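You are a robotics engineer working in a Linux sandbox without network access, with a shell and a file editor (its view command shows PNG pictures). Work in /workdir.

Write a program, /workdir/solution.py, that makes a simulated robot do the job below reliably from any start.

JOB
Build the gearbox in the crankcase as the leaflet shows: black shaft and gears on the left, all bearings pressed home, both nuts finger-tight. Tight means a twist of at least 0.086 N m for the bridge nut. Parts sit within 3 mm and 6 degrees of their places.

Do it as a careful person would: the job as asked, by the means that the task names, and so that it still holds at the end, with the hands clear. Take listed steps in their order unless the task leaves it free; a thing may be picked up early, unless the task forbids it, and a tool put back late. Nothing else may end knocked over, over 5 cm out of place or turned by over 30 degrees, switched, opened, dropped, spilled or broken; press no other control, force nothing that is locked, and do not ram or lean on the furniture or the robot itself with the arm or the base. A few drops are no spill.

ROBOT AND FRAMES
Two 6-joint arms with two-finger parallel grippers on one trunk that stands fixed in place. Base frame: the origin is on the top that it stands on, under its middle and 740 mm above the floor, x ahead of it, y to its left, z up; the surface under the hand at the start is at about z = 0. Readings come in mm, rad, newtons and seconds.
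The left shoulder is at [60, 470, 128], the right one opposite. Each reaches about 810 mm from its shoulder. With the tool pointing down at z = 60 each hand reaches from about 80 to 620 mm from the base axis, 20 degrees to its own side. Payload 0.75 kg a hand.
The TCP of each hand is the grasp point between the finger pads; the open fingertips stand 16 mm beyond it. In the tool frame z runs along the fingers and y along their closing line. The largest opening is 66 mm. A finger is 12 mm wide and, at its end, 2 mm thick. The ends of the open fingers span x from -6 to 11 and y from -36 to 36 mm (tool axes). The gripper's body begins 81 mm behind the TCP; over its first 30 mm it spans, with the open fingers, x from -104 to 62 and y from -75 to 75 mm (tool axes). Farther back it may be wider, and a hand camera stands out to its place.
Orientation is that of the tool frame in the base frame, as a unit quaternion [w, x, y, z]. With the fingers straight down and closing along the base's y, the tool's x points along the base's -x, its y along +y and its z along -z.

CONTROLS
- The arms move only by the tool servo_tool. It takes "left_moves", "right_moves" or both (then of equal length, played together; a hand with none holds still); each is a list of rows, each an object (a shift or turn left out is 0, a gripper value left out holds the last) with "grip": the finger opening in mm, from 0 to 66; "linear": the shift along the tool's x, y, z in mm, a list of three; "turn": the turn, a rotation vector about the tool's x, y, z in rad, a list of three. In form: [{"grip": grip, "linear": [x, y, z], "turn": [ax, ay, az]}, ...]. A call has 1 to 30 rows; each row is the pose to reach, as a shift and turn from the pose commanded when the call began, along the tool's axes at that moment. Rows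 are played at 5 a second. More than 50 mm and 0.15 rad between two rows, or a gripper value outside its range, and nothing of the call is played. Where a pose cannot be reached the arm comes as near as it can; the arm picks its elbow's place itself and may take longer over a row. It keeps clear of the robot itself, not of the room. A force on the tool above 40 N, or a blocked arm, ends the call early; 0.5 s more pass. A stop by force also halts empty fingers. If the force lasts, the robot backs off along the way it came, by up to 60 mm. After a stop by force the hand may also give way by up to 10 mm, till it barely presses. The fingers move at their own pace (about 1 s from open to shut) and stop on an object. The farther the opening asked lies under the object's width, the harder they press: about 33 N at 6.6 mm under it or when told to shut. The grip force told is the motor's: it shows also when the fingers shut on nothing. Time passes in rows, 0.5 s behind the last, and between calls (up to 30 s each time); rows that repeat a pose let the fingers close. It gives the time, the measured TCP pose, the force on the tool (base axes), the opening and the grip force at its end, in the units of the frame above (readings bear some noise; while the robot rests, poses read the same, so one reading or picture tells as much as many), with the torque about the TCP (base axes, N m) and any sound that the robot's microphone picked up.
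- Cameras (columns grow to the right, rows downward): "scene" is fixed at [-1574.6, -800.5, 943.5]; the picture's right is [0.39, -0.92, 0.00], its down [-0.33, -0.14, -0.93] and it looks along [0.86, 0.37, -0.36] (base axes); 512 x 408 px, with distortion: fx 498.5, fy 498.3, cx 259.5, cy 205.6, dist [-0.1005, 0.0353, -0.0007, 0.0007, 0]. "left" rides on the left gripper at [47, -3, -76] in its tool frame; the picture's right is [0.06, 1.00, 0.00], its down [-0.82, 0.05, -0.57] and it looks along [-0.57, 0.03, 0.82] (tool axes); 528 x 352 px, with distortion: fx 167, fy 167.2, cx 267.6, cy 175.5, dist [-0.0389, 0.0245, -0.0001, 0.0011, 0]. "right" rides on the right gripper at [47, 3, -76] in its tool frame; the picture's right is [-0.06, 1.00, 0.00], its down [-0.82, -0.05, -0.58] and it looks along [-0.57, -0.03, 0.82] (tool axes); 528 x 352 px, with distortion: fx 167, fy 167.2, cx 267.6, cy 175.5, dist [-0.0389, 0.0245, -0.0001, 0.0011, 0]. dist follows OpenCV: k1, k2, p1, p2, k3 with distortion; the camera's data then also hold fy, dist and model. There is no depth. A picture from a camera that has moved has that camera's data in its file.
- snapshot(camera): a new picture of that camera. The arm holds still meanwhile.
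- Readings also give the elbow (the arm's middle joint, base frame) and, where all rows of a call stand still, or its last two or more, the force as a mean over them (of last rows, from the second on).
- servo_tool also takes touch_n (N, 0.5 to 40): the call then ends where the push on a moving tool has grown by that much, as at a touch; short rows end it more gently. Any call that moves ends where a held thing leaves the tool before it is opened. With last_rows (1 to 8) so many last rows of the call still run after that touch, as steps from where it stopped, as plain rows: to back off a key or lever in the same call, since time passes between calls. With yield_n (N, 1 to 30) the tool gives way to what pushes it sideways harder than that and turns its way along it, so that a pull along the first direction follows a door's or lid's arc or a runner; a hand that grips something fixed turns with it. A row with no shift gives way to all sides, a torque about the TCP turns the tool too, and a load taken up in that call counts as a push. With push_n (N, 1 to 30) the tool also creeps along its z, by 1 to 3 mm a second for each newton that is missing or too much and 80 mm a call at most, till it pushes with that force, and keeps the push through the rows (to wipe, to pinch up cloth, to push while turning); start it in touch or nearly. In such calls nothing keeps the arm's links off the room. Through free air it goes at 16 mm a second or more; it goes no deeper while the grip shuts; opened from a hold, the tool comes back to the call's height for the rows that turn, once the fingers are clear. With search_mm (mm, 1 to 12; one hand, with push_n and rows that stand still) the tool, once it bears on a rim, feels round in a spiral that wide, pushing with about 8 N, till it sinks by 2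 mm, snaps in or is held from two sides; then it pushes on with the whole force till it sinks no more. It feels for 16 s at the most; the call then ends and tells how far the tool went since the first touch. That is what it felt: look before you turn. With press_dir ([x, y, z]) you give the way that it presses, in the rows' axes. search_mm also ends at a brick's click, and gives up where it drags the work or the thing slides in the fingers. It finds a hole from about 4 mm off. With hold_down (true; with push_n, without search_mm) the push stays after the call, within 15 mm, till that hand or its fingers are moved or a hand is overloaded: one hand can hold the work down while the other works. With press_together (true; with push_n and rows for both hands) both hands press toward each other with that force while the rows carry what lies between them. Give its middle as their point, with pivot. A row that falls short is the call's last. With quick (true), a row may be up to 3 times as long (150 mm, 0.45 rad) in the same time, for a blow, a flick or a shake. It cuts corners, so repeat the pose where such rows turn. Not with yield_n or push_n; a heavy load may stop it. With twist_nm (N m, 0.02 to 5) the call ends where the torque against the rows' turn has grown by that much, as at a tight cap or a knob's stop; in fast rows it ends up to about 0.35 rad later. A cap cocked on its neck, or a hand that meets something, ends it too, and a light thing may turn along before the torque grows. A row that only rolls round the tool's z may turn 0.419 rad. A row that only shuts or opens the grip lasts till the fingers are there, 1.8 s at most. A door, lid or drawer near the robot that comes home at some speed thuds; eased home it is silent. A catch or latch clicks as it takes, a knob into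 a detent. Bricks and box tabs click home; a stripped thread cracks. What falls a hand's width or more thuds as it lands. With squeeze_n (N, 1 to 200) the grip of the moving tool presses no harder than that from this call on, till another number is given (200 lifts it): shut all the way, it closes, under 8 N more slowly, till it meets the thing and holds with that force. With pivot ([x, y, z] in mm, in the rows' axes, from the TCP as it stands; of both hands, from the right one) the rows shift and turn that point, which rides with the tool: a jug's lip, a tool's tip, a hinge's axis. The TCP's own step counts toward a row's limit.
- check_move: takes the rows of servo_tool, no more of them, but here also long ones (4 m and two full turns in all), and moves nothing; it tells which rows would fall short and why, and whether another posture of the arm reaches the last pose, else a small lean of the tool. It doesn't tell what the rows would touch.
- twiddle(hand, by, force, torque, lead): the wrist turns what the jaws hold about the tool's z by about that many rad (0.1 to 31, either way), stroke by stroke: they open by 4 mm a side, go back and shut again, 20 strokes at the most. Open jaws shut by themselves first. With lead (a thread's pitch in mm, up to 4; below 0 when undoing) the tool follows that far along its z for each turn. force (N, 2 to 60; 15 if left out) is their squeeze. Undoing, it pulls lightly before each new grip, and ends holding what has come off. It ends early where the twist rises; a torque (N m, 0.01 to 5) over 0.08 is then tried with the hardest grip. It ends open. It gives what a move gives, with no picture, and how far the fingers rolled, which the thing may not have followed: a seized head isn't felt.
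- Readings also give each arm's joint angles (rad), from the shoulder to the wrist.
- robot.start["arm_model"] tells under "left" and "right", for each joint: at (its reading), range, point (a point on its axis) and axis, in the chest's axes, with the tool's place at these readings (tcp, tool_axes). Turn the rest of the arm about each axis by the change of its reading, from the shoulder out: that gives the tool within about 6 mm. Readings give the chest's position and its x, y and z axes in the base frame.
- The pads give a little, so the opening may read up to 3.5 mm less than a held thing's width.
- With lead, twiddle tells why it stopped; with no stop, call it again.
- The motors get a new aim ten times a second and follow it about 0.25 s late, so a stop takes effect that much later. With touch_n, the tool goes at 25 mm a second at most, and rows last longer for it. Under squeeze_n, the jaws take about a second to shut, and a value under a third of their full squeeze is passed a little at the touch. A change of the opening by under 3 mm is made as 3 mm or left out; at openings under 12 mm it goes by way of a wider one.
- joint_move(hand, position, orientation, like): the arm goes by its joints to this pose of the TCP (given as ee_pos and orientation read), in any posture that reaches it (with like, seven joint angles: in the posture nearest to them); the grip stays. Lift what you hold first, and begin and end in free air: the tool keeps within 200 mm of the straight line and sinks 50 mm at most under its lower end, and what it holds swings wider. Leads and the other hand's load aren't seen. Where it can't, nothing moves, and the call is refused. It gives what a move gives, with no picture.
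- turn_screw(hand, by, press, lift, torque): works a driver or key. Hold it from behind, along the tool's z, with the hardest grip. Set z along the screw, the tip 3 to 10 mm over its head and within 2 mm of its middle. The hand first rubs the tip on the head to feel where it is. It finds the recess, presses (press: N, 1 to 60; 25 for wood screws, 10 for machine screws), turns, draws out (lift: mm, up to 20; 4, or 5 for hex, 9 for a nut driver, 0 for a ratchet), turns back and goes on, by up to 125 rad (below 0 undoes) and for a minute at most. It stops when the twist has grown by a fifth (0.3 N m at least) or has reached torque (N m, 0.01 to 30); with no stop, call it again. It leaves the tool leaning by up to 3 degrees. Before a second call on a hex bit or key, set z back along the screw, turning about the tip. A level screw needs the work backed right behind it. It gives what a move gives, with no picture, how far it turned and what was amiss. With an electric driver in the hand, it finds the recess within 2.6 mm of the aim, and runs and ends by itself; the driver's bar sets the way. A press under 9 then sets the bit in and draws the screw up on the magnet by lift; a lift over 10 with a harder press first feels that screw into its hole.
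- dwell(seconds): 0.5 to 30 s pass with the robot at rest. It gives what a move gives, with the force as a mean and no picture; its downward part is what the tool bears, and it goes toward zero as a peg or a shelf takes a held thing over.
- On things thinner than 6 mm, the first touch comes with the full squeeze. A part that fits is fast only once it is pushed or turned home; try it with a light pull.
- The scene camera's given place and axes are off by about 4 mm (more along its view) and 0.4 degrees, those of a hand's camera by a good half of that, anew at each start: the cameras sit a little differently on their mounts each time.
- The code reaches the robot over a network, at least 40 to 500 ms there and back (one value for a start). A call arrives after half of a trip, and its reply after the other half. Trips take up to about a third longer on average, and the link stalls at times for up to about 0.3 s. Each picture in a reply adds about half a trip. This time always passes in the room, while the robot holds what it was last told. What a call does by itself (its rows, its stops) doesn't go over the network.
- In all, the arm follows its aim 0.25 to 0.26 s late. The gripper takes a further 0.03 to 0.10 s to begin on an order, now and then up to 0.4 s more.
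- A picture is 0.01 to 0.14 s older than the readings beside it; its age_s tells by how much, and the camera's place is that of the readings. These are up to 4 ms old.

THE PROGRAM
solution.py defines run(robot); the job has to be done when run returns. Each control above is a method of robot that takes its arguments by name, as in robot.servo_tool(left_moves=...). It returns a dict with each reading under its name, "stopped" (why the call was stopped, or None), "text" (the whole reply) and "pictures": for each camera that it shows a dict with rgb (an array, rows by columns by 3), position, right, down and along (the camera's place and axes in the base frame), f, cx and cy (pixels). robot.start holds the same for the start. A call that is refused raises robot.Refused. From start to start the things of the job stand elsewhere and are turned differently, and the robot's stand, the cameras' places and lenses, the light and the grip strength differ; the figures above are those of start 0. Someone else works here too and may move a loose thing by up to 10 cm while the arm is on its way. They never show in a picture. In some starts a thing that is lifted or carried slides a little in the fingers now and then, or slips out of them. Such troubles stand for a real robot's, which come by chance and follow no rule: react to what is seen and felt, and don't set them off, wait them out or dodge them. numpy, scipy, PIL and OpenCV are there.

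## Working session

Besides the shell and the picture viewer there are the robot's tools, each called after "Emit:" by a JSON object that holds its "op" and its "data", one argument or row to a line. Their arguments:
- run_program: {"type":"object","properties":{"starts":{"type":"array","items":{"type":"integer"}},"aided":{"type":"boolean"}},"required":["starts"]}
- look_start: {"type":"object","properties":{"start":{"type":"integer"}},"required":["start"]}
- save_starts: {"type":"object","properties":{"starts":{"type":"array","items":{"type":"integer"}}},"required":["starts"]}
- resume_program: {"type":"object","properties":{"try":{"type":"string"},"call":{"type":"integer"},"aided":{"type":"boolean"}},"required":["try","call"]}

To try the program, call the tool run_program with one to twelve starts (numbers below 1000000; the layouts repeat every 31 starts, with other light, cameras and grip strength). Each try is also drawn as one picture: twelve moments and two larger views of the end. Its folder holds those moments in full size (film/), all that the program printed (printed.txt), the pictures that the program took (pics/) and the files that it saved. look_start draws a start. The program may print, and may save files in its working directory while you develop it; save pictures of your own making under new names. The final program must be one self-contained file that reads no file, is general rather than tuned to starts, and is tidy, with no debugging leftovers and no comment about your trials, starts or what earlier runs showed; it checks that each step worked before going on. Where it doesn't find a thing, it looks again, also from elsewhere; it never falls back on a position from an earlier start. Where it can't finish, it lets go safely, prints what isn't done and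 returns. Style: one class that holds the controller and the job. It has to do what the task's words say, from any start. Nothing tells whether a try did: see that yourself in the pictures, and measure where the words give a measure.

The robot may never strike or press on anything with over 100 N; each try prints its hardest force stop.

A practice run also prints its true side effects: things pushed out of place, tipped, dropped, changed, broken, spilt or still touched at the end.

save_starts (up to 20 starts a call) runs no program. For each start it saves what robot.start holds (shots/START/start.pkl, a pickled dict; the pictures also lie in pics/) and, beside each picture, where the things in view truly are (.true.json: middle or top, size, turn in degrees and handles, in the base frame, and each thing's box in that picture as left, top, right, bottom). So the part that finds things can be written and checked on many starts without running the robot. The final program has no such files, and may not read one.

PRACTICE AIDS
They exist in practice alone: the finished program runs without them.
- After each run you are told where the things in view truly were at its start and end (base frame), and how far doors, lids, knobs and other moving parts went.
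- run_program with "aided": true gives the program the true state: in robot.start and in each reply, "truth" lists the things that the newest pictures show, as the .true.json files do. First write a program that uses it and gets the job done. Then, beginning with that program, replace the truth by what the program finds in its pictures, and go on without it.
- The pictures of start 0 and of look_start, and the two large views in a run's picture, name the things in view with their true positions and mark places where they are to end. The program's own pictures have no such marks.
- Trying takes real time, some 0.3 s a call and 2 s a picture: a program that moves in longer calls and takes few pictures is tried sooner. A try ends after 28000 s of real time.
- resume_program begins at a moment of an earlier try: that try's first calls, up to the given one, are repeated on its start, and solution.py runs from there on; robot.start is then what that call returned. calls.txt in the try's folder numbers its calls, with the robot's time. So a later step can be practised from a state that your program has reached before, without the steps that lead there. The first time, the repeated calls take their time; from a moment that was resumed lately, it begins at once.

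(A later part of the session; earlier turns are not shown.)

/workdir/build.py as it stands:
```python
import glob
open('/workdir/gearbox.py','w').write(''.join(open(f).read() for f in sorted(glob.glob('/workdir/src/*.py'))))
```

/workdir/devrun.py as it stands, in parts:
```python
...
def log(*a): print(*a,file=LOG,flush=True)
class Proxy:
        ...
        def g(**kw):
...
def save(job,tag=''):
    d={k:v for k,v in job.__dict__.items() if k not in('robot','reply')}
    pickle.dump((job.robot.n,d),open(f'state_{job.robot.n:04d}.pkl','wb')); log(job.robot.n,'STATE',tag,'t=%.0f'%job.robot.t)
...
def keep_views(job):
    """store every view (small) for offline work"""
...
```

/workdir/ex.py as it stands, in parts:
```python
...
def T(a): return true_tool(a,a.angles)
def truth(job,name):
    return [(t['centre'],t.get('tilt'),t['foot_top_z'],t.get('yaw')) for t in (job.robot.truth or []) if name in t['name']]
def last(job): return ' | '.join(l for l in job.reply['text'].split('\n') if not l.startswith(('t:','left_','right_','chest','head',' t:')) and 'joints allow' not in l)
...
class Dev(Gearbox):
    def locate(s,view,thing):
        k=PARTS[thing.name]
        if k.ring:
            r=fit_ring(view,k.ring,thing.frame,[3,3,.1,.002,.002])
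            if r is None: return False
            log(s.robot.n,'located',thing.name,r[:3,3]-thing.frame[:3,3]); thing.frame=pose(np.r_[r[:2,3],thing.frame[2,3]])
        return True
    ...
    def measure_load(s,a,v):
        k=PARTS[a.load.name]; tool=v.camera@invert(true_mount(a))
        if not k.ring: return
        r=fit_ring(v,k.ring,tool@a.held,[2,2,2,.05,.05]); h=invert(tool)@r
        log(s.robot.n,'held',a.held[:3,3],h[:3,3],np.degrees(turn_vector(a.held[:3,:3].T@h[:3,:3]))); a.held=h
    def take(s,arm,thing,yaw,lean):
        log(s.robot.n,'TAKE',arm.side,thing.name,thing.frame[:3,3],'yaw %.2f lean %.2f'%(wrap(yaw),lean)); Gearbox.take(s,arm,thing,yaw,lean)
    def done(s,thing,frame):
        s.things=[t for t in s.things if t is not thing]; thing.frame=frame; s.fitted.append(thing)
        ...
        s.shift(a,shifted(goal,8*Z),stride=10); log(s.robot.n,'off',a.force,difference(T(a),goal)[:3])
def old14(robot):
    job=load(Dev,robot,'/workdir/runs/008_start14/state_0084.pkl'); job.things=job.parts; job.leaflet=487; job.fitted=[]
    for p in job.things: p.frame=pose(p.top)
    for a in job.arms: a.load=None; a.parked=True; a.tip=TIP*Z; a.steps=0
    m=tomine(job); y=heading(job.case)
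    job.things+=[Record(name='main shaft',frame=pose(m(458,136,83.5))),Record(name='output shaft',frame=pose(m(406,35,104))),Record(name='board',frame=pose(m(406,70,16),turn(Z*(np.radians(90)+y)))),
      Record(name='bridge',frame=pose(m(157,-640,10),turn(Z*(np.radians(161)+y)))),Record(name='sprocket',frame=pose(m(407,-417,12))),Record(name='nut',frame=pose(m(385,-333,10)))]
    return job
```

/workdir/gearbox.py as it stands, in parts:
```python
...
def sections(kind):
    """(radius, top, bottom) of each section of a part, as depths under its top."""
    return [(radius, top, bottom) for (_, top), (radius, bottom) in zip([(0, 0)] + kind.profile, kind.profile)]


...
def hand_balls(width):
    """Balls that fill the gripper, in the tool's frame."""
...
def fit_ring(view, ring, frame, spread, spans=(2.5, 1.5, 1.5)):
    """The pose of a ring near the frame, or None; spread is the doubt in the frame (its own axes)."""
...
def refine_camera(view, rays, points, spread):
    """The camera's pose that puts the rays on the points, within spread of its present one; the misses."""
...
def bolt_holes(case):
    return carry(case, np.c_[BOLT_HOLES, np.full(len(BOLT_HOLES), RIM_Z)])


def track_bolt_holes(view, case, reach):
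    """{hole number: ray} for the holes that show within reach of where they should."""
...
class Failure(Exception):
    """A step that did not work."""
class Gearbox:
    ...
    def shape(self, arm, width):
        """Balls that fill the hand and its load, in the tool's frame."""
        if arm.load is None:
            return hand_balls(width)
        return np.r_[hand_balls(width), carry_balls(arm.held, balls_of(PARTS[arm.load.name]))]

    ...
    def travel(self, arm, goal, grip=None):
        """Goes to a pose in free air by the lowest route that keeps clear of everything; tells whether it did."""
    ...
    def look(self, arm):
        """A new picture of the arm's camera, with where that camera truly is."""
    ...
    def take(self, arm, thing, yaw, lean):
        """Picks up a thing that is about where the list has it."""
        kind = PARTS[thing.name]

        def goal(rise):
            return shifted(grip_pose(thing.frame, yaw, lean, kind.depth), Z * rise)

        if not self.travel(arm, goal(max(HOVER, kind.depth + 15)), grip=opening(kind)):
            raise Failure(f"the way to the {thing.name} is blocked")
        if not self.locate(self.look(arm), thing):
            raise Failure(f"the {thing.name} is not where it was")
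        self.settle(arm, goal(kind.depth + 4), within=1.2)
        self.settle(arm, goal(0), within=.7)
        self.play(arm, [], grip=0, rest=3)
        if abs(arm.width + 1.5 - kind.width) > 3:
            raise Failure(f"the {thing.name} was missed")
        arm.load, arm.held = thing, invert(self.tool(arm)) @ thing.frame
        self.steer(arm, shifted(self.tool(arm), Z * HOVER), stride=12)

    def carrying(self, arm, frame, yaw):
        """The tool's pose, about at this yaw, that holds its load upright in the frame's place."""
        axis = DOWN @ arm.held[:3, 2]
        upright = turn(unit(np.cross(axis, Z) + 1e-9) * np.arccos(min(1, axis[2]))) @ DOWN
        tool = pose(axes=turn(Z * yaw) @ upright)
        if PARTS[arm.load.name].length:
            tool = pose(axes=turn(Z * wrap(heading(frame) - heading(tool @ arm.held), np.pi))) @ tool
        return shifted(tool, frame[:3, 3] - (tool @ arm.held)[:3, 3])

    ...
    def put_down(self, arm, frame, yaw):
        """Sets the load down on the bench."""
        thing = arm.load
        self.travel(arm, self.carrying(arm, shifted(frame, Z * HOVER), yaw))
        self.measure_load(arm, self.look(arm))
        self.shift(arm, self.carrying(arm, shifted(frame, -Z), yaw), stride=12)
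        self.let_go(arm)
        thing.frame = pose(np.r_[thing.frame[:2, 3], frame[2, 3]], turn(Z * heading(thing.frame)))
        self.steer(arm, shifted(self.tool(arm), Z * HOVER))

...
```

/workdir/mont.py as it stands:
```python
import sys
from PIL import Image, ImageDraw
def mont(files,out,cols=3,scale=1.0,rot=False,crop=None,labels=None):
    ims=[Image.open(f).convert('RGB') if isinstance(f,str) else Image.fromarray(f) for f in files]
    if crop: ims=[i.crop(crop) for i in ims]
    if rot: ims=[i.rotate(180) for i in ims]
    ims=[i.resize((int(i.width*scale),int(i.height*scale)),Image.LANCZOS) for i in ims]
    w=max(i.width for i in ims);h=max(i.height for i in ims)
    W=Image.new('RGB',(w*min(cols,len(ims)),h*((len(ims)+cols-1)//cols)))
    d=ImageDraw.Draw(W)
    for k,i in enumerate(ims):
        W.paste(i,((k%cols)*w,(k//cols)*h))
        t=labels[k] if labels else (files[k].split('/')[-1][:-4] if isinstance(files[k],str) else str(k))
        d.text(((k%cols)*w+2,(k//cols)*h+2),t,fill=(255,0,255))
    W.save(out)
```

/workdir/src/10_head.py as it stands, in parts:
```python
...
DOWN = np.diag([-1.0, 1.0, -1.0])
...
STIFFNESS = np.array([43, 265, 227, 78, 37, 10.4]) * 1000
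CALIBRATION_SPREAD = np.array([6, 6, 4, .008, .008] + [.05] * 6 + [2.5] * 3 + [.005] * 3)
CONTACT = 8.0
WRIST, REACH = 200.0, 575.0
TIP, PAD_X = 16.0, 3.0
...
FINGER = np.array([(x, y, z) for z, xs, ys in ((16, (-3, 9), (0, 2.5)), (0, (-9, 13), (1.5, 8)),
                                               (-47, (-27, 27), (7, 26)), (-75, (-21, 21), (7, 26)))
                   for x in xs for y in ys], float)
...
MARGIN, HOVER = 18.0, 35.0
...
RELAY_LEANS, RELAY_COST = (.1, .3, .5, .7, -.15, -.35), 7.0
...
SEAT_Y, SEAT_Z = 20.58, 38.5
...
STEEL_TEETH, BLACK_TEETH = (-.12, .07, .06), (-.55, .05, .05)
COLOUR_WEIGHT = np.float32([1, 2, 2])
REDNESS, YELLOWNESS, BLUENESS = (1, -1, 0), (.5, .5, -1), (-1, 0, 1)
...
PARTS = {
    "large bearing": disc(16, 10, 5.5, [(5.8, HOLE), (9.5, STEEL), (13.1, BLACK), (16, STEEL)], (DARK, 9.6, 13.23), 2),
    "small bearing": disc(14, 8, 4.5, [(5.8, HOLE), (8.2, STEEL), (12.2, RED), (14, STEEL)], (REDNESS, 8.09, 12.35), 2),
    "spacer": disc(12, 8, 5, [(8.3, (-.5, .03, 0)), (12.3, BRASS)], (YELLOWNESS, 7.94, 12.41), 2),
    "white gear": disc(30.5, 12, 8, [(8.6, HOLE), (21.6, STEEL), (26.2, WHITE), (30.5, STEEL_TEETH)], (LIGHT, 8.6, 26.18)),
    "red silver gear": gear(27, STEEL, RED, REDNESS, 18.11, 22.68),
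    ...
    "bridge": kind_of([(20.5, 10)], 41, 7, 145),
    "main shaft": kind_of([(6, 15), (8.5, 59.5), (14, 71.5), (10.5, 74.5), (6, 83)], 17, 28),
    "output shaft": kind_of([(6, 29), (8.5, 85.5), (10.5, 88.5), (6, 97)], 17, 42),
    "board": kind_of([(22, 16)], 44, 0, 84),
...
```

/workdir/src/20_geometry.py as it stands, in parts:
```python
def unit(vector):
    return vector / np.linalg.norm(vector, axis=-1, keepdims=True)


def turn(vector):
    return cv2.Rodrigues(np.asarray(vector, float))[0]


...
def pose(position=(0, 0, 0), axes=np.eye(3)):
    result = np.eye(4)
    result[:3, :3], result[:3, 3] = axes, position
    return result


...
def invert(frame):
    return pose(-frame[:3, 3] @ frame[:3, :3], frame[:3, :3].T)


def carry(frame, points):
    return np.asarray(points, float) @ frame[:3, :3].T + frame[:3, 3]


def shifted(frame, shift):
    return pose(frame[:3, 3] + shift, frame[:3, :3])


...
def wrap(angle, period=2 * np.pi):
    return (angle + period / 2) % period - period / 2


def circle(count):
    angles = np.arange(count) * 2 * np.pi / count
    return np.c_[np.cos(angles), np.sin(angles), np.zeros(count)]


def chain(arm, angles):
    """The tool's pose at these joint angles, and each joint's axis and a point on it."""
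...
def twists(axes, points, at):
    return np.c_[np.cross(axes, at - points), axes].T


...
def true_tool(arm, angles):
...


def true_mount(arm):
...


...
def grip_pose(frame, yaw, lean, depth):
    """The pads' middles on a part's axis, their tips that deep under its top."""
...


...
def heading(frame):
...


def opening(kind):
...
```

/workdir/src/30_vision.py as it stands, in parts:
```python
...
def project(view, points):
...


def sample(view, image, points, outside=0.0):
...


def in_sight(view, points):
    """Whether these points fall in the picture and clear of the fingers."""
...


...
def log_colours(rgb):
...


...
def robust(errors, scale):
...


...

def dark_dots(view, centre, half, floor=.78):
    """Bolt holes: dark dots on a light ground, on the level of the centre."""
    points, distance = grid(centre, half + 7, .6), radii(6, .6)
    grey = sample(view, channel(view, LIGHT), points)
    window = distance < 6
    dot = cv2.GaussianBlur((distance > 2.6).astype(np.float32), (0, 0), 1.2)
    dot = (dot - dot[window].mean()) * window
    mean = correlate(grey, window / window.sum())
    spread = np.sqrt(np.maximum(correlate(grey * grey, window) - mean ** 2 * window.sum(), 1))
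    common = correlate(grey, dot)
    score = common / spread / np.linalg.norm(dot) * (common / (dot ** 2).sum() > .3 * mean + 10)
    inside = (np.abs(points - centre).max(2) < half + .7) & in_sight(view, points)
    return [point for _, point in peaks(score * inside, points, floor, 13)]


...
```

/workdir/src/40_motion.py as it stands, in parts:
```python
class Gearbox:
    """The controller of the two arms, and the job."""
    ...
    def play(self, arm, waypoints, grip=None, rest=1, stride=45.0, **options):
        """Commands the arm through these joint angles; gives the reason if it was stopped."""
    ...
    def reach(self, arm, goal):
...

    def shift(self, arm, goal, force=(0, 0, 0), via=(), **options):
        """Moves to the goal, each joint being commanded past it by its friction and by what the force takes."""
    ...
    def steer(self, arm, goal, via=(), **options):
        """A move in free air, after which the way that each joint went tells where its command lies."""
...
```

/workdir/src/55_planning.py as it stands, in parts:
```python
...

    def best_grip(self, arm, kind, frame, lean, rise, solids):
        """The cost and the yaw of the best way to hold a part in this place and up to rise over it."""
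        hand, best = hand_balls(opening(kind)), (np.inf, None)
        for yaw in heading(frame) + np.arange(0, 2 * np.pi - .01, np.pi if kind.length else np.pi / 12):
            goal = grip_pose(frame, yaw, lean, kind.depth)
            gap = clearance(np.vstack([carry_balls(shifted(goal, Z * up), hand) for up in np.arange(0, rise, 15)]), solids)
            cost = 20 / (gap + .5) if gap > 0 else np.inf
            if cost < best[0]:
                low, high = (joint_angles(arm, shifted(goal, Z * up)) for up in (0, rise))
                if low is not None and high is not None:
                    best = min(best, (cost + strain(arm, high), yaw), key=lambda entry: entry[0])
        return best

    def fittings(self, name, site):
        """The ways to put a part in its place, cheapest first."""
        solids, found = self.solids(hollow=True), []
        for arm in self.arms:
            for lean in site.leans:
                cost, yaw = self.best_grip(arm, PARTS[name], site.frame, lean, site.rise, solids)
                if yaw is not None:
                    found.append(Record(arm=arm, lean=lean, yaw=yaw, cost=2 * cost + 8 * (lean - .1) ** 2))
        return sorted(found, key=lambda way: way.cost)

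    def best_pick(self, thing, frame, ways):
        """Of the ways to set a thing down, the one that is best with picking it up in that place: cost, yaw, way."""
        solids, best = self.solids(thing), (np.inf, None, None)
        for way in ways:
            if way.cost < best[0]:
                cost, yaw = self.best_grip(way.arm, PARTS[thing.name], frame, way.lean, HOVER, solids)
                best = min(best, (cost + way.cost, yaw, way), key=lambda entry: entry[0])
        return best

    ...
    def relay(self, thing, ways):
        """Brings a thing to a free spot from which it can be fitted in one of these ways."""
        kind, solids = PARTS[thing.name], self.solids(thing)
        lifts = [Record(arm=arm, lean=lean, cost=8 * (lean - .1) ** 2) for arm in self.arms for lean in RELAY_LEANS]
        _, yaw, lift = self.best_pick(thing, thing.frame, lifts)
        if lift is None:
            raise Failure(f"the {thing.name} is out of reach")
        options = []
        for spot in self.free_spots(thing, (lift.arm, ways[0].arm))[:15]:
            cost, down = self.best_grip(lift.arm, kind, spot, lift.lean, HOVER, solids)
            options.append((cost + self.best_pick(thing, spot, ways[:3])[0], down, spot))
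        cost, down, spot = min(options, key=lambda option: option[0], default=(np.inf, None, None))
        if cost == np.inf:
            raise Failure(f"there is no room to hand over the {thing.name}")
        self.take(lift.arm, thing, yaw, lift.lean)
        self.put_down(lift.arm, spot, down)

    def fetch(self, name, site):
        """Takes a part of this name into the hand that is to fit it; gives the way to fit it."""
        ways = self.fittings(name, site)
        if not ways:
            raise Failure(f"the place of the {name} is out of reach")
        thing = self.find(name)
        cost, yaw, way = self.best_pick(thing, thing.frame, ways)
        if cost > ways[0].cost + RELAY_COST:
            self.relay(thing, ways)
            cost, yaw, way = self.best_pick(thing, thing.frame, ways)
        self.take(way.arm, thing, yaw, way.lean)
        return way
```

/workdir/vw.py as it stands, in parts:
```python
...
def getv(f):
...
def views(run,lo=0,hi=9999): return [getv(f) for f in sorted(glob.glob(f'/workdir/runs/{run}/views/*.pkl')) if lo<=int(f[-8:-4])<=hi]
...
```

```bash
cd /workdir; python3 - <<'E'
s=open('src/30_vision.py').read()
a=s.index('def dark_dots(')
new='''def meets(kind, eye, points):
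    """Whether the lines of sight from the eye through these points meet a turned part (all in its frame)."""
    rays, hit = points - eye, np.zeros(points.shape[:-1], bool)
    nearest = -(rays[..., :2] @ eye[:2]) / (rays[..., :2] ** 2).sum(-1)
    for radius, top, bottom in sections(kind):
        ends = np.sort([(-depth - eye[2]) / (rays[..., 2] + 1e-9) for depth in (top, bottom)], 0)
        hit |= np.linalg.norm(eye[:2] + rays[..., :2] * np.clip(nearest, *ends)[..., None], axis=-1) < radius
    return hit


def outline(view, kind, frame, shown=np.inf):
    """Points on a turned part's outline, down to the depth that shows, and their outward normals."""
    eye = carry(invert(frame), view.camera[:3, 3])
    bearing, half = np.arctan2(eye[1], eye[0]), np.arccos(np.minimum(1, np.array(kind.profile)[:, 0] / np.hypot(*eye[:2])))
    points, normals = [], []
    for (radius, top, bottom), opened in zip(sections(kind), half):
        for side in (turn(Z * (bearing + opened))[:, 0], turn(Z * (bearing - opened))[:, 0]):
            depths = np.arange(top + 1.5, bottom - 1, 2.5)
            points += [side * radius - Z * depth for depth in depths]
            normals += [side] * len(depths)
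        spokes = circle(int(3 * radius))
        for depth, way in ((top, Z), (bottom, -Z)):
            rim = spokes * radius - Z * depth
            across = unit(np.cross(np.cross(Z, spokes), rim - eye))
            points += list(rim)
            normals += list(across * np.sign((across * (spokes + way)).sum(1))[:, None])
    points, normals = np.array(points), np.array(normals)
    free = ~meets(kind, eye, points + .3 * normals) & ~meets(kind, eye, points + 2 * normals) & (-points[:, 2] < shown)
    return carry(frame, points[free]), normals[free] @ frame[:3, :3].T


def colour_edges(view, points, normals, span):
    """For each point: how far along its normal the colour changes most, and how much."""
    steps = np.arange(-span - .5, span + .6, .25)
    line = points[:, None] + normals[:, None] * steps[:, None]
    colours = log_colours(sample(view, view.rgb, line).clip(0)) * EDGE_WEIGHT
    slopes = np.linalg.norm(ndimage.gaussian_filter1d(colours, 2, axis=1, order=1, mode="nearest"), axis=2) * 4
    best = (slopes * (1 - .3 * (steps / span) ** 2)).argmax(1).clip(1, len(steps) - 2)
    before, here, after = (slopes[np.arange(len(points)), best + k] for k in (-1, 0, 1))
    offsets = steps[best] + np.clip(.25 * (after - before) / np.maximum(4 * here - 2 * before - 2 * after, 1e-6), -.3, .3)
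    return offsets, here * (np.abs(offsets) < span) * in_sight(view, points + normals)


def fit_outline(view, trace, frame, spread, spans=(4, 2.5, 1.5, 1.5)):
    """The pose near the frame at which an outline lies on the picture's edges, and the share of it that does.

    trace gives the outline's points and normals for a pose; spread is the doubt in the frame (its own axes)."""
    start, change, spread = frame, np.zeros(6), np.array(spread)
    for span in spans:
        points, normals = trace(frame)
        shown = in_sight(view, points + normals)
        if shown.sum() < 12:
            return frame, 0.0
        offsets, strength = colour_edges(view, points[shown], normals[shown], span)
        points, normals = carry(invert(frame), points[shown]), normals[shown] @ frame[:3, :3]
        slopes, step = np.c_[normals, np.cross(points, normals)], np.zeros(6)
        for _ in range(5):
            misses = offsets - slopes @ step
            weights = np.clip(strength / .08 - .2, 0, 1) * robust(misses, span / 4) ** 2 / .5
            step += np.linalg.lstsq(np.r_[slopes * weights[:, None], np.diag(1 / spread)],
                                    np.r_[misses * weights, -(change + step) / spread], rcond=None)[0]
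        change += step
        frame = start @ pose(change[:3], turn(change[3:]))
    return frame, np.mean((np.abs(misses) < .7) & (strength > .03))


'''
s=s[:a]+new+s[a:]
open('src/30_vision.py','w').write(s)
s=open('src/10_head.py').read()
s=s.replace('COLOUR_WEIGHT = np.float32([1, 2, 2])','COLOUR_WEIGHT, EDGE_WEIGHT = np.float32([1, 2, 2]), np.float32([1, 3, 3])')
open('src/10_head.py','w').write(s)
E
python3 build.py; cat >> vw.py <<'E'
def overlay(v,pts,S=4,half=45,gamma=.7,centre=None,others=()):
    px=project(v,pts); c=np.rint((px.min(0)+px.max(0))/2 if centre is None else centre).astype(int)
    M=np.float32([[S,0,(half-c[0])*S],[0,S,(half-c[1])*S]])
    im=cv2.warpAffine((255*(v.rgb/255)**gamma).astype(np.uint8),M,(2*half*S,2*half*S),flags=cv2.INTER_CUBIC)
    for P,col in [(pts,(255,0,255))]+list(others):
        for p in (project(v,P)-c+half)*S: cv2.circle(im,tuple(int(x) for x in np.rint(p)),1,col,-1)
    im=np.ascontiguousarray(im[::-1,::-1]); cv2.putText(im,str(v.n),(3,14),0,.5,(255,0,255)); return im
def sheet(ims,cols=4,out='/workdir/v/a.png'):
    ims=list(ims); ims+=[np.zeros_like(ims[0])]*(-len(ims)%cols)
    cv2.imwrite(out,np.vstack([np.hstack(ims[i:i+cols]) for i in range(0,len(ims),cols)])[...,::-1])
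E
cat > an13.py <<'E'
from vw import *
ims=[]
vs=views('023_start14',164,185); case=vs[0].case; m=lambda x,y,z:carry(case,(x-276.2,y+150.1,z))
k=PARTS['output shaft']
for v in vs:
    f,sc=fit_outline(v,lambda F:outline(v,k,F,88.6),pose(m(406,35,104.5)),[3,3,.1,.005,.005,.001])
    print(v.n,f[:3,3]-m(406,35,104.5),sc)
    if v.n in(166,170,175,183): ims.append(overlay(v,outline(v,k,f,88.6)[0]))
vs=views('021_start10',71,127); k=PARTS['main shaft']; v=vs[0]
t=[t for t in v.truth if t['name']=='main shaft'][0]; print(t['centre'])
f=pose(carry(v.case,(t['centre'][0]-276.2,t['centre'][1]-49.8,83)))
f,sc=fit_outline(v,lambda F:outline(v,k,F),f,[3,3,.1,.005,.005,.001]); print(f[:3,3],sc); ims.append(overlay(v,outline(v,k,f)[0]))
h=None
for v in vs[1:]:
    tool=v.camera@invert(true_mount(v.arm))
    if h is None: h=pose((3,0,-10),DOWN)
    f,sc=fit_outline(v,lambda F:outline(v,k,F),tool@h,[3,.3,3,.005,.08,.001]); g=invert(tool)@f
    print(v.n,g[:3,3],carry(g,(0,0,-83)),round(sc,2))
    if v.n in(81,83,85): ims.append(overlay(v,outline(v,k,f)[0],half=60,S=3))
sheet(ims)
E
python3 an13.py
```

```text
164 [ 1.8  -5.11  0.  ] 0.5784313725490197
166 [ 0.74 -0.75  0.  ] 0.6122448979591837
168 [ 3.5  -3.31  0.  ] 0.7692307692307693
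170 [ 0.47 -0.39  0.  ] 0.6702127659574468
172 [ 4.42 -1.31  0.01] 0.8725490196078431
175 [ 0.41 -1.73  0.  ] 0.6538461538461539
177 [ 0.58 -2.66 -0.  ] 0.6074766355140186
179 [0. 0. 0.] 0.0
181 [0. 0. 0.] 0.0
183 [ 0.31 -0.66 -0.  ] 0.7894736842105263
185 [ 1.4  -1.32  0.01] 0.8
[354.0, 311.0, 42.0]
[351.98 315.71  83.  ] 0.6741573033707865
81 [  3.36  -0.08 -12.63] [ 5.16 -0.25 70.35] 0.6
83 [  2.66  -0.11 -13.05] [ 5.39 -0.25 69.91] 0.62
85 [  2.81   0.04 -12.13] [ 5.54  0.05 70.83] 0.53
87 [  2.33  -0.09 -11.67] [ 5.21 -0.18 71.28] 0.52
89 [  3.56   0.08 -11.94] [ 4.49  0.17 71.05] 0.5
91 [  2.67  -0.01 -11.61] [ 5.06 -0.12 71.35] 0.54
93 [  2.82  -0.   -11.85] [ 4.74 -0.   71.13] 0.5
95 [  3.34  -0.01 -12.29] [ 5.57 -0.06 70.68] 0.58
97 [  2.58  -0.13 -11.78] [ 5.1  -0.31 71.18] 0.6
99 [  3.02  -0.01 -11.55] [ 4.95 -0.12 71.42] 0.58
101 [  2.69   0.02 -11.87] [ 4.89  0.06 71.1 ] 0.42
103 [  4.75  -0.08 -10.66] [ 4.57 -0.23 72.34] 0.58
105 [  1.54   0.06 -12.4 ] [ 5.19  0.22 70.52] 0.33
107 [  3.13  -0.15 -11.19] [ 5.12 -0.41 71.78] 0.65
109 [  2.83   0.02 -12.15] [ 4.82  0.08 70.82] 0.48
111 [  2.98  -0.17 -10.47] [ 4.72 -0.43 72.51] 0.53
113 [  3.78   0.15 -12.16] [ 4.69  0.3  70.83] 0.62
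115 [  2.83  -0.09 -11.8 ] [ 5.07 -0.31 71.17] 0.62
117 [  3.17   0.03 -12.26] [ 4.75  0.08 70.72] 0.48
119 [ 3.25 -0.19 -9.91] [ 4.44 -0.51 73.08] 0.59
121 [  3.31  -0.01 -12.41] [ 5.05 -0.04 70.57] 0.56
123 [  2.81  -0.09 -12.01] [ 5.24 -0.28 70.95] 0.56
125 [  3.44   0.05 -12.3 ] [ 4.81  0.06 70.69] 0.56
127 [  3.7   -0.13 -10.28] [ 4.55 -0.35 72.71] 0.47
```

View /workdir/v/a.png

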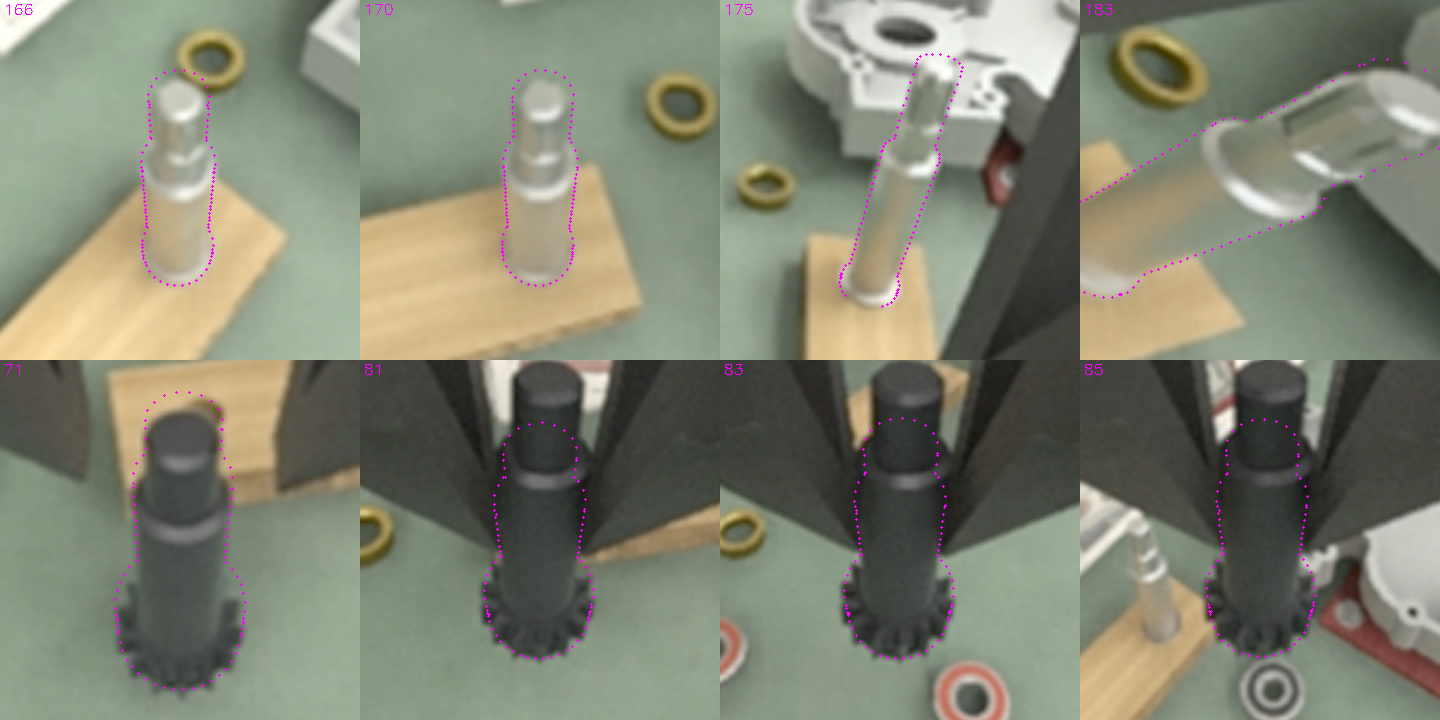

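```bash
cd /workdir; cat > src/60_handling.py <<'E'

    # Picking up and carrying.

    def tool(self, arm):
        return true_tool(arm, arm.angles)

    def take(self, thing, way, yaw):
        """Picks up a thing that is about where the list has it."""
        arm, kind = way.arm, PARTS[thing.name]

        def goal(rise):
            return shifted(grip_pose(thing.frame, yaw, way.lean, way.depth), Z * rise)

        if not self.travel(arm, goal(max(HOVER, way.depth + 15)), grip=opening(kind)):
            raise Failure(f"the way to the {thing.name} is blocked")
        if not self.locate(self.look(arm), thing):
            raise Failure(f"the {thing.name} is not where it was")
        error = self.lower(arm, goal(0), way.depth + 8, way.depth + 2, 0)
        if abs(error[2]) > .8:
            self.lower(arm, goal(0), 0)
        self.play(arm, [], grip=0, rest=3)
        if abs(arm.width + 1.5 - kind.width) > 3:
            raise Failure(f"the {thing.name} was missed")
        arm.load, arm.held = thing, invert(self.tool(arm)) @ thing.frame
        arm.held[1, 3] = 0
        self.steer(arm, shifted(self.tool(arm), Z * HOVER), stride=12)

    def carrying(self, arm, frame, yaw):
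        """The tool's pose, about at this yaw, that holds its load upright in the frame's place."""
        axis = DOWN @ arm.held[:3, 2]
        upright = turn(unit(np.cross(axis, Z) + 1e-9) * np.arccos(min(1, axis[2]))) @ DOWN
        tool = pose(axes=turn(Z * yaw) @ upright)
        if PARTS[arm.load.name].length:
            tool = pose(axes=turn(Z * wrap(heading(frame) - heading(tool @ arm.held), np.pi))) @ tool
        return shifted(tool, frame[:3, 3] - (tool @ arm.held)[:3, 3])

    def let_go(self, arm, width=None):
        thing, frame = arm.load, self.tool(arm) @ arm.held
        arm.load = arm.held = None
        arm.tip, thing.frame = TIP * Z, frame
        self.play(arm, [], grip=width or opening(PARTS[thing.name]), rest=2)

    def put_down(self, arm, frame, yaw):
        """Sets the load down on the bench."""
        thing = arm.load
        self.travel(arm, self.carrying(arm, shifted(frame, Z * HOVER), yaw))
        self.measure_load(arm, self.look(arm))
        self.lower(arm, self.carrying(arm, frame, yaw), 6, -.5)
        self.let_go(arm)
        thing.frame = pose(np.r_[thing.frame[:2, 3], frame[2, 3]], turn(Z * heading(thing.frame)))
        self.steer(arm, shifted(self.tool(arm), Z * HOVER))

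    def sight_site(self, arm):
        """Looks at the bolt holes from where the hand is, and notes the move that puts the arm's model right."""
        view = self.look(arm)
        rays, believed = track_bolt_holes(view, self.case, 4), view.camera
        if len(rays) >= 2:
            view.camera, _ = refine_camera(view, np.array(list(rays.values())), bolt_holes(self.case)[list(rays)],
                                           [1] * 3 + [.003] * 3)
        arm.fix = believed @ invert(view.camera)
        return view

    def sink(self, arm, goal, heights):
        """Comes down through these heights over the goal till something is in the way; gives the height reached."""
        for height in heights:
            lag = self.lower(arm, arm.fix @ goal, height)[2]
            if lag > LAG:
                break
        return height + lag

    def push(self, arm, goal, force):
        """Presses straight down at the goal, slowly harder, and lifts off; tells whether something snapped."""
        goal = arm.fix @ goal
        self.lower(arm, goal, 6, 1.5)
        angles = self.reach(arm, goal)
        tool, axes, points = chain(arm, angles)
        load = -twists(axes, points, carry(tool, arm.tip))[2] / STIFFNESS
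        start, snapped = angles + arm.command - arm.angles, False
        start = arm.command + angles - arm.angles
        for level in np.arange(0, force - 1, 5):
            stopped = self.play(arm, [start + load * (level + more) for more in (2.5, 5)], rest=2)
            snapped = "snap" in self.reply["text"]
            if stopped or snapped:
                break
        self.shift(arm, shifted(goal, 10 * Z), via=[] if stopped else [start], stride=10)
        return snapped
E
python3 - <<'E'
s=open('/workdir/src/60_handling.py').read()
s=s.replace('''        start, snapped = angles + arm.command - arm.angles, False
''','')
open('/workdir/src/60_handling.py','w').write(s)
s=open('/workdir/src/10_head.py').read()
s=s.replace('CONTACT = 8.0','CONTACT, LAG = 8.0, 2.2')
s=s.replace('[(6, 15), (8.5, 59.5), (14, 71.5)','[(5, .8), (6, 15), (7.5, 15.8), (8.5, 59.5), (13.5, 71.5)')
s=s.replace('[(6, 29), (8.5, 85.5)','[(4.3, 1.5), (5.8, 29), (7.5, 29.8), (8.5, 85.5)')
open('/workdir/src/10_head.py','w').write(s)
s=open('/workdir/src/55_planning.py').read()
s=s.replace('def best_grip(self, arm, kind, frame, lean, rise, solids):','def best_grip(self, way, kind, frame, rise, solids):')
s=s.replace('''hand, best = hand_balls(opening(kind)), (np.inf, None)''','''arm, hand, best = way.arm, hand_balls(opening(kind)), (np.inf, None)''')
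s=s.replace('grip_pose(frame, yaw, lean, kind.depth)','grip_pose(frame, yaw, way.lean, way.depth)')
s=s.replace('''                cost, yaw = self.best_grip(arm, PARTS[name], site.frame, lean, site.rise, solids)
                if yaw is not None:
                    found.append(Record(arm=arm, lean=lean, yaw=yaw, cost=2 * cost + 8 * (lean - .1) ** 2))''','''                way = Record(arm=arm, lean=lean, depth=site.depth)
                cost, way.yaw = self.best_grip(way, PARTS[name], site.frame, site.rise, solids)
                way.cost = 2 * cost + site.upright * (lean - .05) ** 2
                if way.yaw is not None:
                    found.append(way)''')
s=s.replace('self.best_grip(way.arm, PARTS[thing.name], frame, way.lean, HOVER, solids)','self.best_grip(way, PARTS[thing.name], frame, HOVER, solids)')
s=s.replace('Record(arm=arm, lean=lean, cost=8 * (lean - .1) ** 2) for arm in self.arms for lean in RELAY_LEANS]','Record(arm=arm, lean=lean, depth=kind.depth, cost=8 * (lean - .1) ** 2)\n                 for arm in self.arms for lean in RELAY_LEANS]')
s=s.replace('self.best_grip(lift.arm, kind, spot, lift.lean, HOVER, solids)','self.best_grip(lift, kind, spot, HOVER, solids)')
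s=s.replace('self.take(lift.arm, thing, yaw, lift.lean)','self.take(thing, lift, yaw)').replace('self.take(way.arm, thing, yaw, way.lean)','self.take(thing, way, yaw)')
open('/workdir/src/55_planning.py','w').write(s)
s=open('/workdir/ex.py').read()
a=s.index('    def take('); b=s.index('def old14')
s=s[:a]+'''    def take(s,thing,way,yaw):
        log(s.robot.n,'TAKE',way.arm.side,thing.name,thing.frame[:3,3],'yaw %.2f lean %.2f'%(wrap(yaw),way.lean)); Gearbox.take(s,thing,way,yaw)
    def done(s,thing,frame):
        s.things=[t for t in s.things if t is not thing]; thing.frame=frame; s.fitted.append(thing)
    def lower(s,arm,goal,*hs,**o):
        for h in hs:
            e=Gearbox.lower(s,arm,goal,h,**o)
            if s.verbose: log(s.robot.n,'  lower %.1f'%h,e,arm.force,last(s))
        return e
    verbose=True
'''+s[b:]
s=s.replace('''        if not k.ring: return
''','''        if not k.ring:
            if 'shaft' in a.load.name:
                f,sc=fit_outline(v,lambda F:outline(v,k,F),tool@a.held,[2,.3,2,.005,.05,.001]); g=invert(tool)@f
                log(s.robot.n,'held',a.held[:3,3],carry(a.held,-Z*k.height),'fit',g[:3,3],carry(g,-Z*k.height),sc)
            return
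''')
open('/workdir/ex.py','w').write(s)
E
python3 build.py; cat > solution.py <<'E'
import sys; sys.path.insert(0,'/workdir')
from ex import *
def run(robot):
    job=old14(robot); keep_views(job); L,R=job.arms; k=PARTS['large bearing']
    for side in (-1,1):
        site=Record(frame=job.case@pose((-.2,side*SEAT_Y,40)),rise=25,leans=(0,.1,.2,.3),depth=4,upright=60)
        way=job.fetch('large bearing',site); a=way.arm; th=a.load
        job.travel(a,job.carrying(a,shifted(site.frame,Z*site.rise),way.yaw))
        v=job.sight_site(a); job.measure_load(a,v); goal=job.carrying(a,site.frame,way.yaw); a.tip=carry(a.held,-Z*k.height)
        low=carry(goal,FINGER[:4]+Y*16)[:,2].min(); rel=max(1.2,SEAT_Z+.3-low)
        h=job.sink(a,goal,[18,13,9.5,6.5,rel]); log('reached',h,'of',rel)
        job.let_go(a,k.width+4); job.steer(a,shifted(T(a),Z*15),grip=22)
        for i in range(3):
            v=job.sight_site(a); r=fit_ring(v,k.ring,shifted(site.frame,Z*2),[1,1,3,.15,.15])
            log(job.robot.n,'after',r[:3,3]-site.frame[:3,3],np.degrees(r[:2,2]),truth(job,'large'))
            if r[2,3]<40.3: break
            sn=job.push(a,grip_pose(pose(r[:3,3]),way.yaw,0,0),30); log(job.robot.n,'snap',sn)
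            if sn: break
        job.done(th,site.frame)
    save(job)
E
```

```text
(no output)
```

Emit:
{"op": "resume_program", "data": {
  "try": "008_start14",
  "call": 84,
  "aided": true
}}

```text
start 14: the program crashed; ended at 241 s after 18 calls; force stops 0; side effects: gb lower is still touched; picture: runs/029_start14/film.png
truly, at the start (base frame, mm): main shaft middle [458.0, 136.0, 42.0], turned -152.0 degrees; output shaft middle [406.0, 35.0, 56.0], turned -90.0 degrees; white ringed silver gear middle [91.0, -311.0, 6.0], turned -103.0 degrees; red ringed black gear middle [244.0, 16.0, 6.0], turned -74.0 degrees; red ringed silver gear middle [297.0, -295.0, 6.0], turned 49.0 degrees; yellow ringed black gear middle [156.0, 198.0, 6.0], turned 27.0 degrees; yellow ringed silver gear middle [89.0, -182.0, 6.0], turned -163.0 degrees; blue ringed black gear middle [163.0, -2.0, 6.0], turned -61.0 degrees; blue ringed silver gear middle [190.0, -354.0, 6.0], turned 34.0 degrees; brass spacer middle [445.0, -29.0, 4.0], turned -43.0 degrees; bearing bridge middle [157.0, -640.0, 5.0], turned 161.0 degrees; front sprocket middle [407.0, -417.0, 6.0], turned -122.0 degrees; large bearing middle [333.0, -19.0, 5.0], turned -83.0 degrees; large bearing middle [283.0, 83.0, 5.0], turned 22.0 degrees; small bearing middle [313.0, 141.0, 4.0], turned -81.0 degrees; bridge nut middle [385.0, -333.0, 5.0], turned 109.0 degrees
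truly, at the end (base frame, mm): main shaft middle [458.0, 136.0, 42.0], turned -152.0 degrees; output shaft middle [406.0, 35.0, 56.0], turned -90.0 degrees; white ringed silver gear middle [91.0, -311.0, 6.0], turned -103.0 degrees; red ringed black gear middle [244.0, 16.0, 6.0], turned -74.0 degrees; red ringed silver gear middle [297.0, -295.0, 6.0], turned 49.0 degrees; yellow ringed silver gear middle [89.0, -182.0, 6.0], turned -163.0 degrees; brass spacer middle [445.0, -29.0, 4.0], turned -43.0 degrees; bearing bridge middle [157.0, -640.0, 5.0], turned 161.0 degrees; front sprocket middle [407.0, -417.0, 6.0], turned -122.0 degrees; large bearing middle [333.0, -19.0, 5.0], turned -83.0 degrees; large bearing middle [276.0, -171.0, 51.0], turned -98.0 degrees; small bearing middle [313.0, 141.0, 4.0], turned -81.0 degrees; bridge nut middle [385.0, -333.0, 5.0], turned 109.0 degrees; small bearing middle [436.0, 196.0, 4.0], turned 170.0 degrees; shaft board middle [406.0, 70.0, 8.0], turned -90.0 degrees; leaflet middle [609.0, -185.0, 133.0], turned -89.0 degrees
Traceback (most recent call last):
  File "solution.py", line 15, in run
    log(job.robot.n,'after',r[:3,3]-site.frame[:3,3],np.degrees(r[:2,2]),truth(job,'large'))
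                            ~^^^^^^
TypeError: 'NoneType' object is not subscriptable
```

```bash
cd /workdir; cat runs/029_start14/log.txt | cut -c1-200; tail -5 runs/029_start14/printed.txt
```

```text
84 TAKE right large bearing [283.  83.  10.] yaw 1.05 lean 0.20
86 located large bearing [ 0.   0.6 -0. ]
87   lower 12.0 [3.  0.1 1.8] [0.1 0.4 2.9] 
88   lower 6.0 [ 0.3 -0.5 -0.6] [0.1 2.2 2.6] 
89   lower 0.0 [-0.4  0.1 -0.5] [0.1 2.6 1.7] 
94 held [ 1.9  0.  10.8] [ 1.9 -0.2 11.5] [ 0.9 -0.2  0. ]
95   lower 18.0 [-0.8  1.2 -0.3] [-0.8  0.4  1.5] 
96   lower 13.0 [ 0.2 -0.1  0.5] [1.2 0.4 3.1] 
97   lower 9.5 [-0.1 -0.  -0.3] [0.3 1.3 3. ] 
98   lower 6.5 [-0.5 -0.2  0.3] [0.  0.9 1.8] 
99   lower 4.7 [ 0.4 -0.4  0.9] [0.6 0.9 2.4] 
reached 5.619144677489373 of 4.6781203951930905
  File "solution.py", line 15, in run
    log(job.robot.n,'after',r[:3,3]-site.frame[:3,3],np.degrees(r[:2,2]),truth(job,'large'))
                            ~^^^^^^
TypeError: 'NoneType' object is not subscriptable
```

```bash
cd /workdir; python3 vw.py 029_start14 0 200 z; grep -E "###|right_(ee_pos|gripper_w|wrist_f)|heard" runs/029_start14/texts.txt | tail -16 | cut -c1-150
```

```text
[86, 94, 102]
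right_ee_pos: [275.2, -175.6, 58.6]
right_wrist_force: [0.0, 0.9, 1.8]
right_gripper_width: 30.7
### 99 servo_tool {'right_moves': 2} 
right_ee_pos: [276.1, -175.8, 57.4]
right_wrist_force: [0.6, 0.9, 2.4]
right_gripper_width: 30.7
### 100 servo_tool {'right_moves': 3} 
right_ee_pos: [276.7, -176.2, 56.3]
right_wrist_force: [0.7, 1.2, 2.1]
right_gripper_width: 35.8
### 101 servo_tool {'right_moves': 3} 
right_ee_pos: [276.4, -176.6, 71.1]
right_wrist_force: [1.7, 2.8, -2.6]
right_gripper_width: 30.7
### 102 snapshot {'camera': 'right'} 
```

View /workdir/v/a.png

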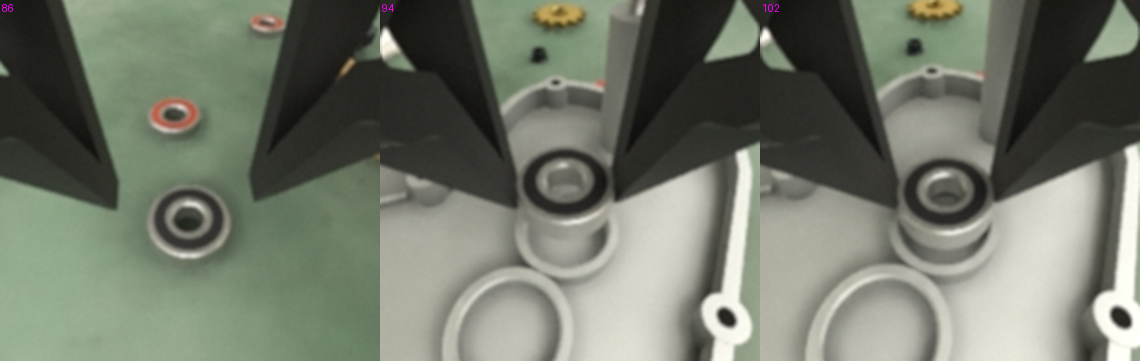

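```bash
cd /workdir; sed -i 's/job.steer(a,shifted(T(a),Z\*15),grip=22)/job.steer(a,shifted(T(a),Z*15)); job.play(a,[],grip=22,rest=0)/' solution.py
```

```text
(no output)
```

Emit:
{"op": "resume_program", "data": {
  "try": "008_start14",
  "call": 84,
  "aided": true
}}

```text
start 14: the program ran to its end; ended at 337 s after 68 calls; force stops 0; side effects: none; picture: runs/030_start14/film.png
truly, at the start (base frame, mm): main shaft middle [458.0, 136.0, 42.0], turned -152.0 degrees; output shaft middle [406.0, 35.0, 56.0], turned -90.0 degrees; white ringed silver gear middle [91.0, -311.0, 6.0], turned -103.0 degrees; red ringed black gear middle [244.0, 16.0, 6.0], turned -74.0 degrees; red ringed silver gear middle [297.0, -295.0, 6.0], turned 49.0 degrees; yellow ringed black gear middle [156.0, 198.0, 6.0], turned 27.0 degrees; yellow ringed silver gear middle [89.0, -182.0, 6.0], turned -163.0 degrees; blue ringed black gear middle [163.0, -2.0, 6.0], turned -61.0 degrees; blue ringed silver gear middle [190.0, -354.0, 6.0], turned 34.0 degrees; brass spacer middle [445.0, -29.0, 4.0], turned -43.0 degrees; bearing bridge middle [157.0, -640.0, 5.0], turned 161.0 degrees; front sprocket middle [407.0, -417.0, 6.0], turned -122.0 degrees; large bearing middle [333.0, -19.0, 5.0], turned -83.0 degrees; large bearing middle [283.0, 83.0, 5.0], turned 22.0 degrees; small bearing middle [313.0, 141.0, 4.0], turned -81.0 degrees; bridge nut middle [385.0, -333.0, 5.0], turned 109.0 degrees
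truly, at the end (base frame, mm): main shaft middle [458.0, 136.0, 42.0], turned -152.0 degrees; white ringed silver gear middle [91.0, -311.0, 6.0], turned -103.0 degrees; red ringed black gear middle [244.0, 16.0, 6.0], turned -74.0 degrees; red ringed silver gear middle [297.0, -295.0, 6.0], turned 49.0 degrees; yellow ringed silver gear middle [89.0, -182.0, 6.0], turned -163.0 degrees; bearing bridge middle [157.0, -640.0, 5.0], turned 161.0 degrees; large bearing middle [276.0, -129.0, 35.0], turned -37.0 degrees; large bearing middle [276.0, -171.0, 35.0], turned -99.0 degrees; small bearing middle [313.0, 141.0, 4.0], turned -81.0 degrees; shaft board middle [406.0, 70.0, 8.0], turned -90.0 degrees; leaflet middle [609.0, -185.0, 133.0], turned -89.0 degrees
```

```bash
cd /workdir; cat runs/030_start14/log.txt | cut -c1-200; tail -5 runs/030_start14/printed.txt; grep -E "###|right_(wrist_f)|heard" runs/030_start14/texts.txt | paste - - | sed -n '19,28p' | cut -c1-150
```

```text
84 TAKE right large bearing [283.  83.  10.] yaw 1.05 lean 0.20
86 located large bearing [ 0.   0.6 -0. ]
87   lower 12.0 [ 2.9 -0.1  2.3] [1.6 3.9 2. ] 
88   lower 6.0 [-0.2 -1.5 -7.5] [0.2 2.2 2.6] 
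89   lower 0.0 [ 0.2 -0.9 -1.8] [2.5 5.5 0.3] 
90   lower 0.0 [-1.2 -1.7 -3.5] [-4.  -7.5 -0.9] 
95 held [1.2 0.  8.9] [ 0.  -0.2  9.5] [ 0.9 -0.6 -0. ]
96   lower 18.0 [-0.2 -0.7 -0.1] [-0.1  0.3  2.2] 
97   lower 13.0 [ 0.1 -0.   0.3] [0.3 0.7 1.6] 
98   lower 9.5 [0.2 0.3 0.9] [-0.1  0.5  2.3] 
99   lower 6.5 [-0.1  0.2  0.1] [0.3 0.4 4. ] 
100   lower 6.7 [ 0.1  0.4 -0.3] [0.2 1.1 5. ] 
reached 6.371503347017395 of 6.716944579667626
104 after [ 0.1 -0.   1.7] [ 0.8 -0.1] [([333.0, -19.0, 5.0], 0, [0.0, 10.0], -83.0), ([276.0, -170.0, 36.0], 0, [31.0, 41.0], -99.0)]
105   lower 6.0 [ 0.2 -1.1  0.8] [ 4.8  5.7 -1.2] 
106   lower 1.5 [-0.2  0.  -1.3] [-0.9 -0.8  1.6] 
110 snap True
110 TAKE left large bearing [334.2 -18.6  10. ] yaw -1.31 lean 0.70
113 located large bearing [ 1.1 -1.1 -0. ]
114   lower 13.5 [ 1.5  1.8 -1.1] [-0.2  0.1  2.7] 
115   lower 7.5 [ 0.7 -1.2  1. ] [ 1.5 -0.7  2.1] 
116   lower 0.0 [1.8 0.3 1.3] [-0.6  2.8  7.8] 
117   lower 0.0 [ 1.2 -0.   1.3] [-1.   2.7  3.3] 
121 held [ 0.9  0.  12.4] [-0.3  0.4 12. ] [-0.2 -0.2  0. ]
122   lower 6.0 [1.  0.3 0.9] [ 0.4 -0.4  2. ] 
123   lower -0.5 [0.4 0.  2.3] [-1.6  5.2  5.3] 
125 TAKE right large bearing [120.4 -90.   10. ] yaw 0.00 lean 0.10
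129 located large bearing [ 0.1  1.  -0.1]
130   lower 12.0 [0.  0.7 0.3] [0.2 2.  3.2] 
131   lower 6.0 [-0.5 -0.2 -0.4] [0.2 1.7 3.2] 
132   lower 0.0 [0.4 0.4 0.6] [-0.1  2.4  2.4] 
136 held [ 2.7  0.  11.8] [ 2.7 -0.2 12.2] [ 0.1 -0.   0. ]
137   lower 18.0 [-0.8 -0.2  0.8] [0.7 1.1 2. ] 
138   lower 13.0 [-0.1  0.6  0.3] [0.4 1.  1.5] 
139   lower 9.5 [ 0.   0.3 -0.3] [-0.3  0.1  2.4] 
140   lower 6.5 [ 0.9 -0.7 -0.1] [-1.2 -3.1  2. ] 
141   lower 3.3 [ 1.4 -0.7  0.4] [1.4 0.  2.6] 
reached 3.7156863963059834 of 3.277746307207238
145 after [0.2 0.5 1.2] [0.7 0.3] [([276.0, -129.0, 36.0], 0, [31.0, 41.0], -38.0), ([276.0, -171.0, 35.0], 0, [30.0, 40.0], -99.0)]
146   lower 6.0 [-0.6  0.3  1. ] [-3.2 -4.6 -0.7] 
147   lower 1.5 [0.4 1.5 1.5] [-1.7 -0.8  1.6] 
152 snap True
152 STATE  t=337
### 104 snapshot {'camera': 'right'} 	### 105 servo_tool {'right_moves': 4} 
right_wrist_force: [4.8, 5.7, -1.2]	### 106 servo_tool {'right_moves': 3} 
right_wrist_force: [-0.9, -0.8, 1.6]	### 107 servo_tool {'right_moves': 4} 
right_wrist_force: [1.2, 0.9, 10.2]	### 108 servo_tool {'right_moves': 4} 
right_wrist_force: [0.7, -0.4, 14.6]	### 109 servo_tool {'right_moves': 4} 
right_wrist_force: [1.0, 1.5, 19.0]	heard: snap
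### 110 servo_tool {'right_moves': 6} 	right_wrist_force: [1.1, -0.5, -3.8]
### 111 servo_tool {'right_moves': 14} 	right_wrist_force: [0.8, 0.0, -2.3]
### 112 servo_tool {'left_moves': 21} 	right_wrist_force: [0.9, -0.3, -2.5]
### 113 snapshot {'camera': 'left'} 	### 114 servo_tool {'left_moves': 3} 
```

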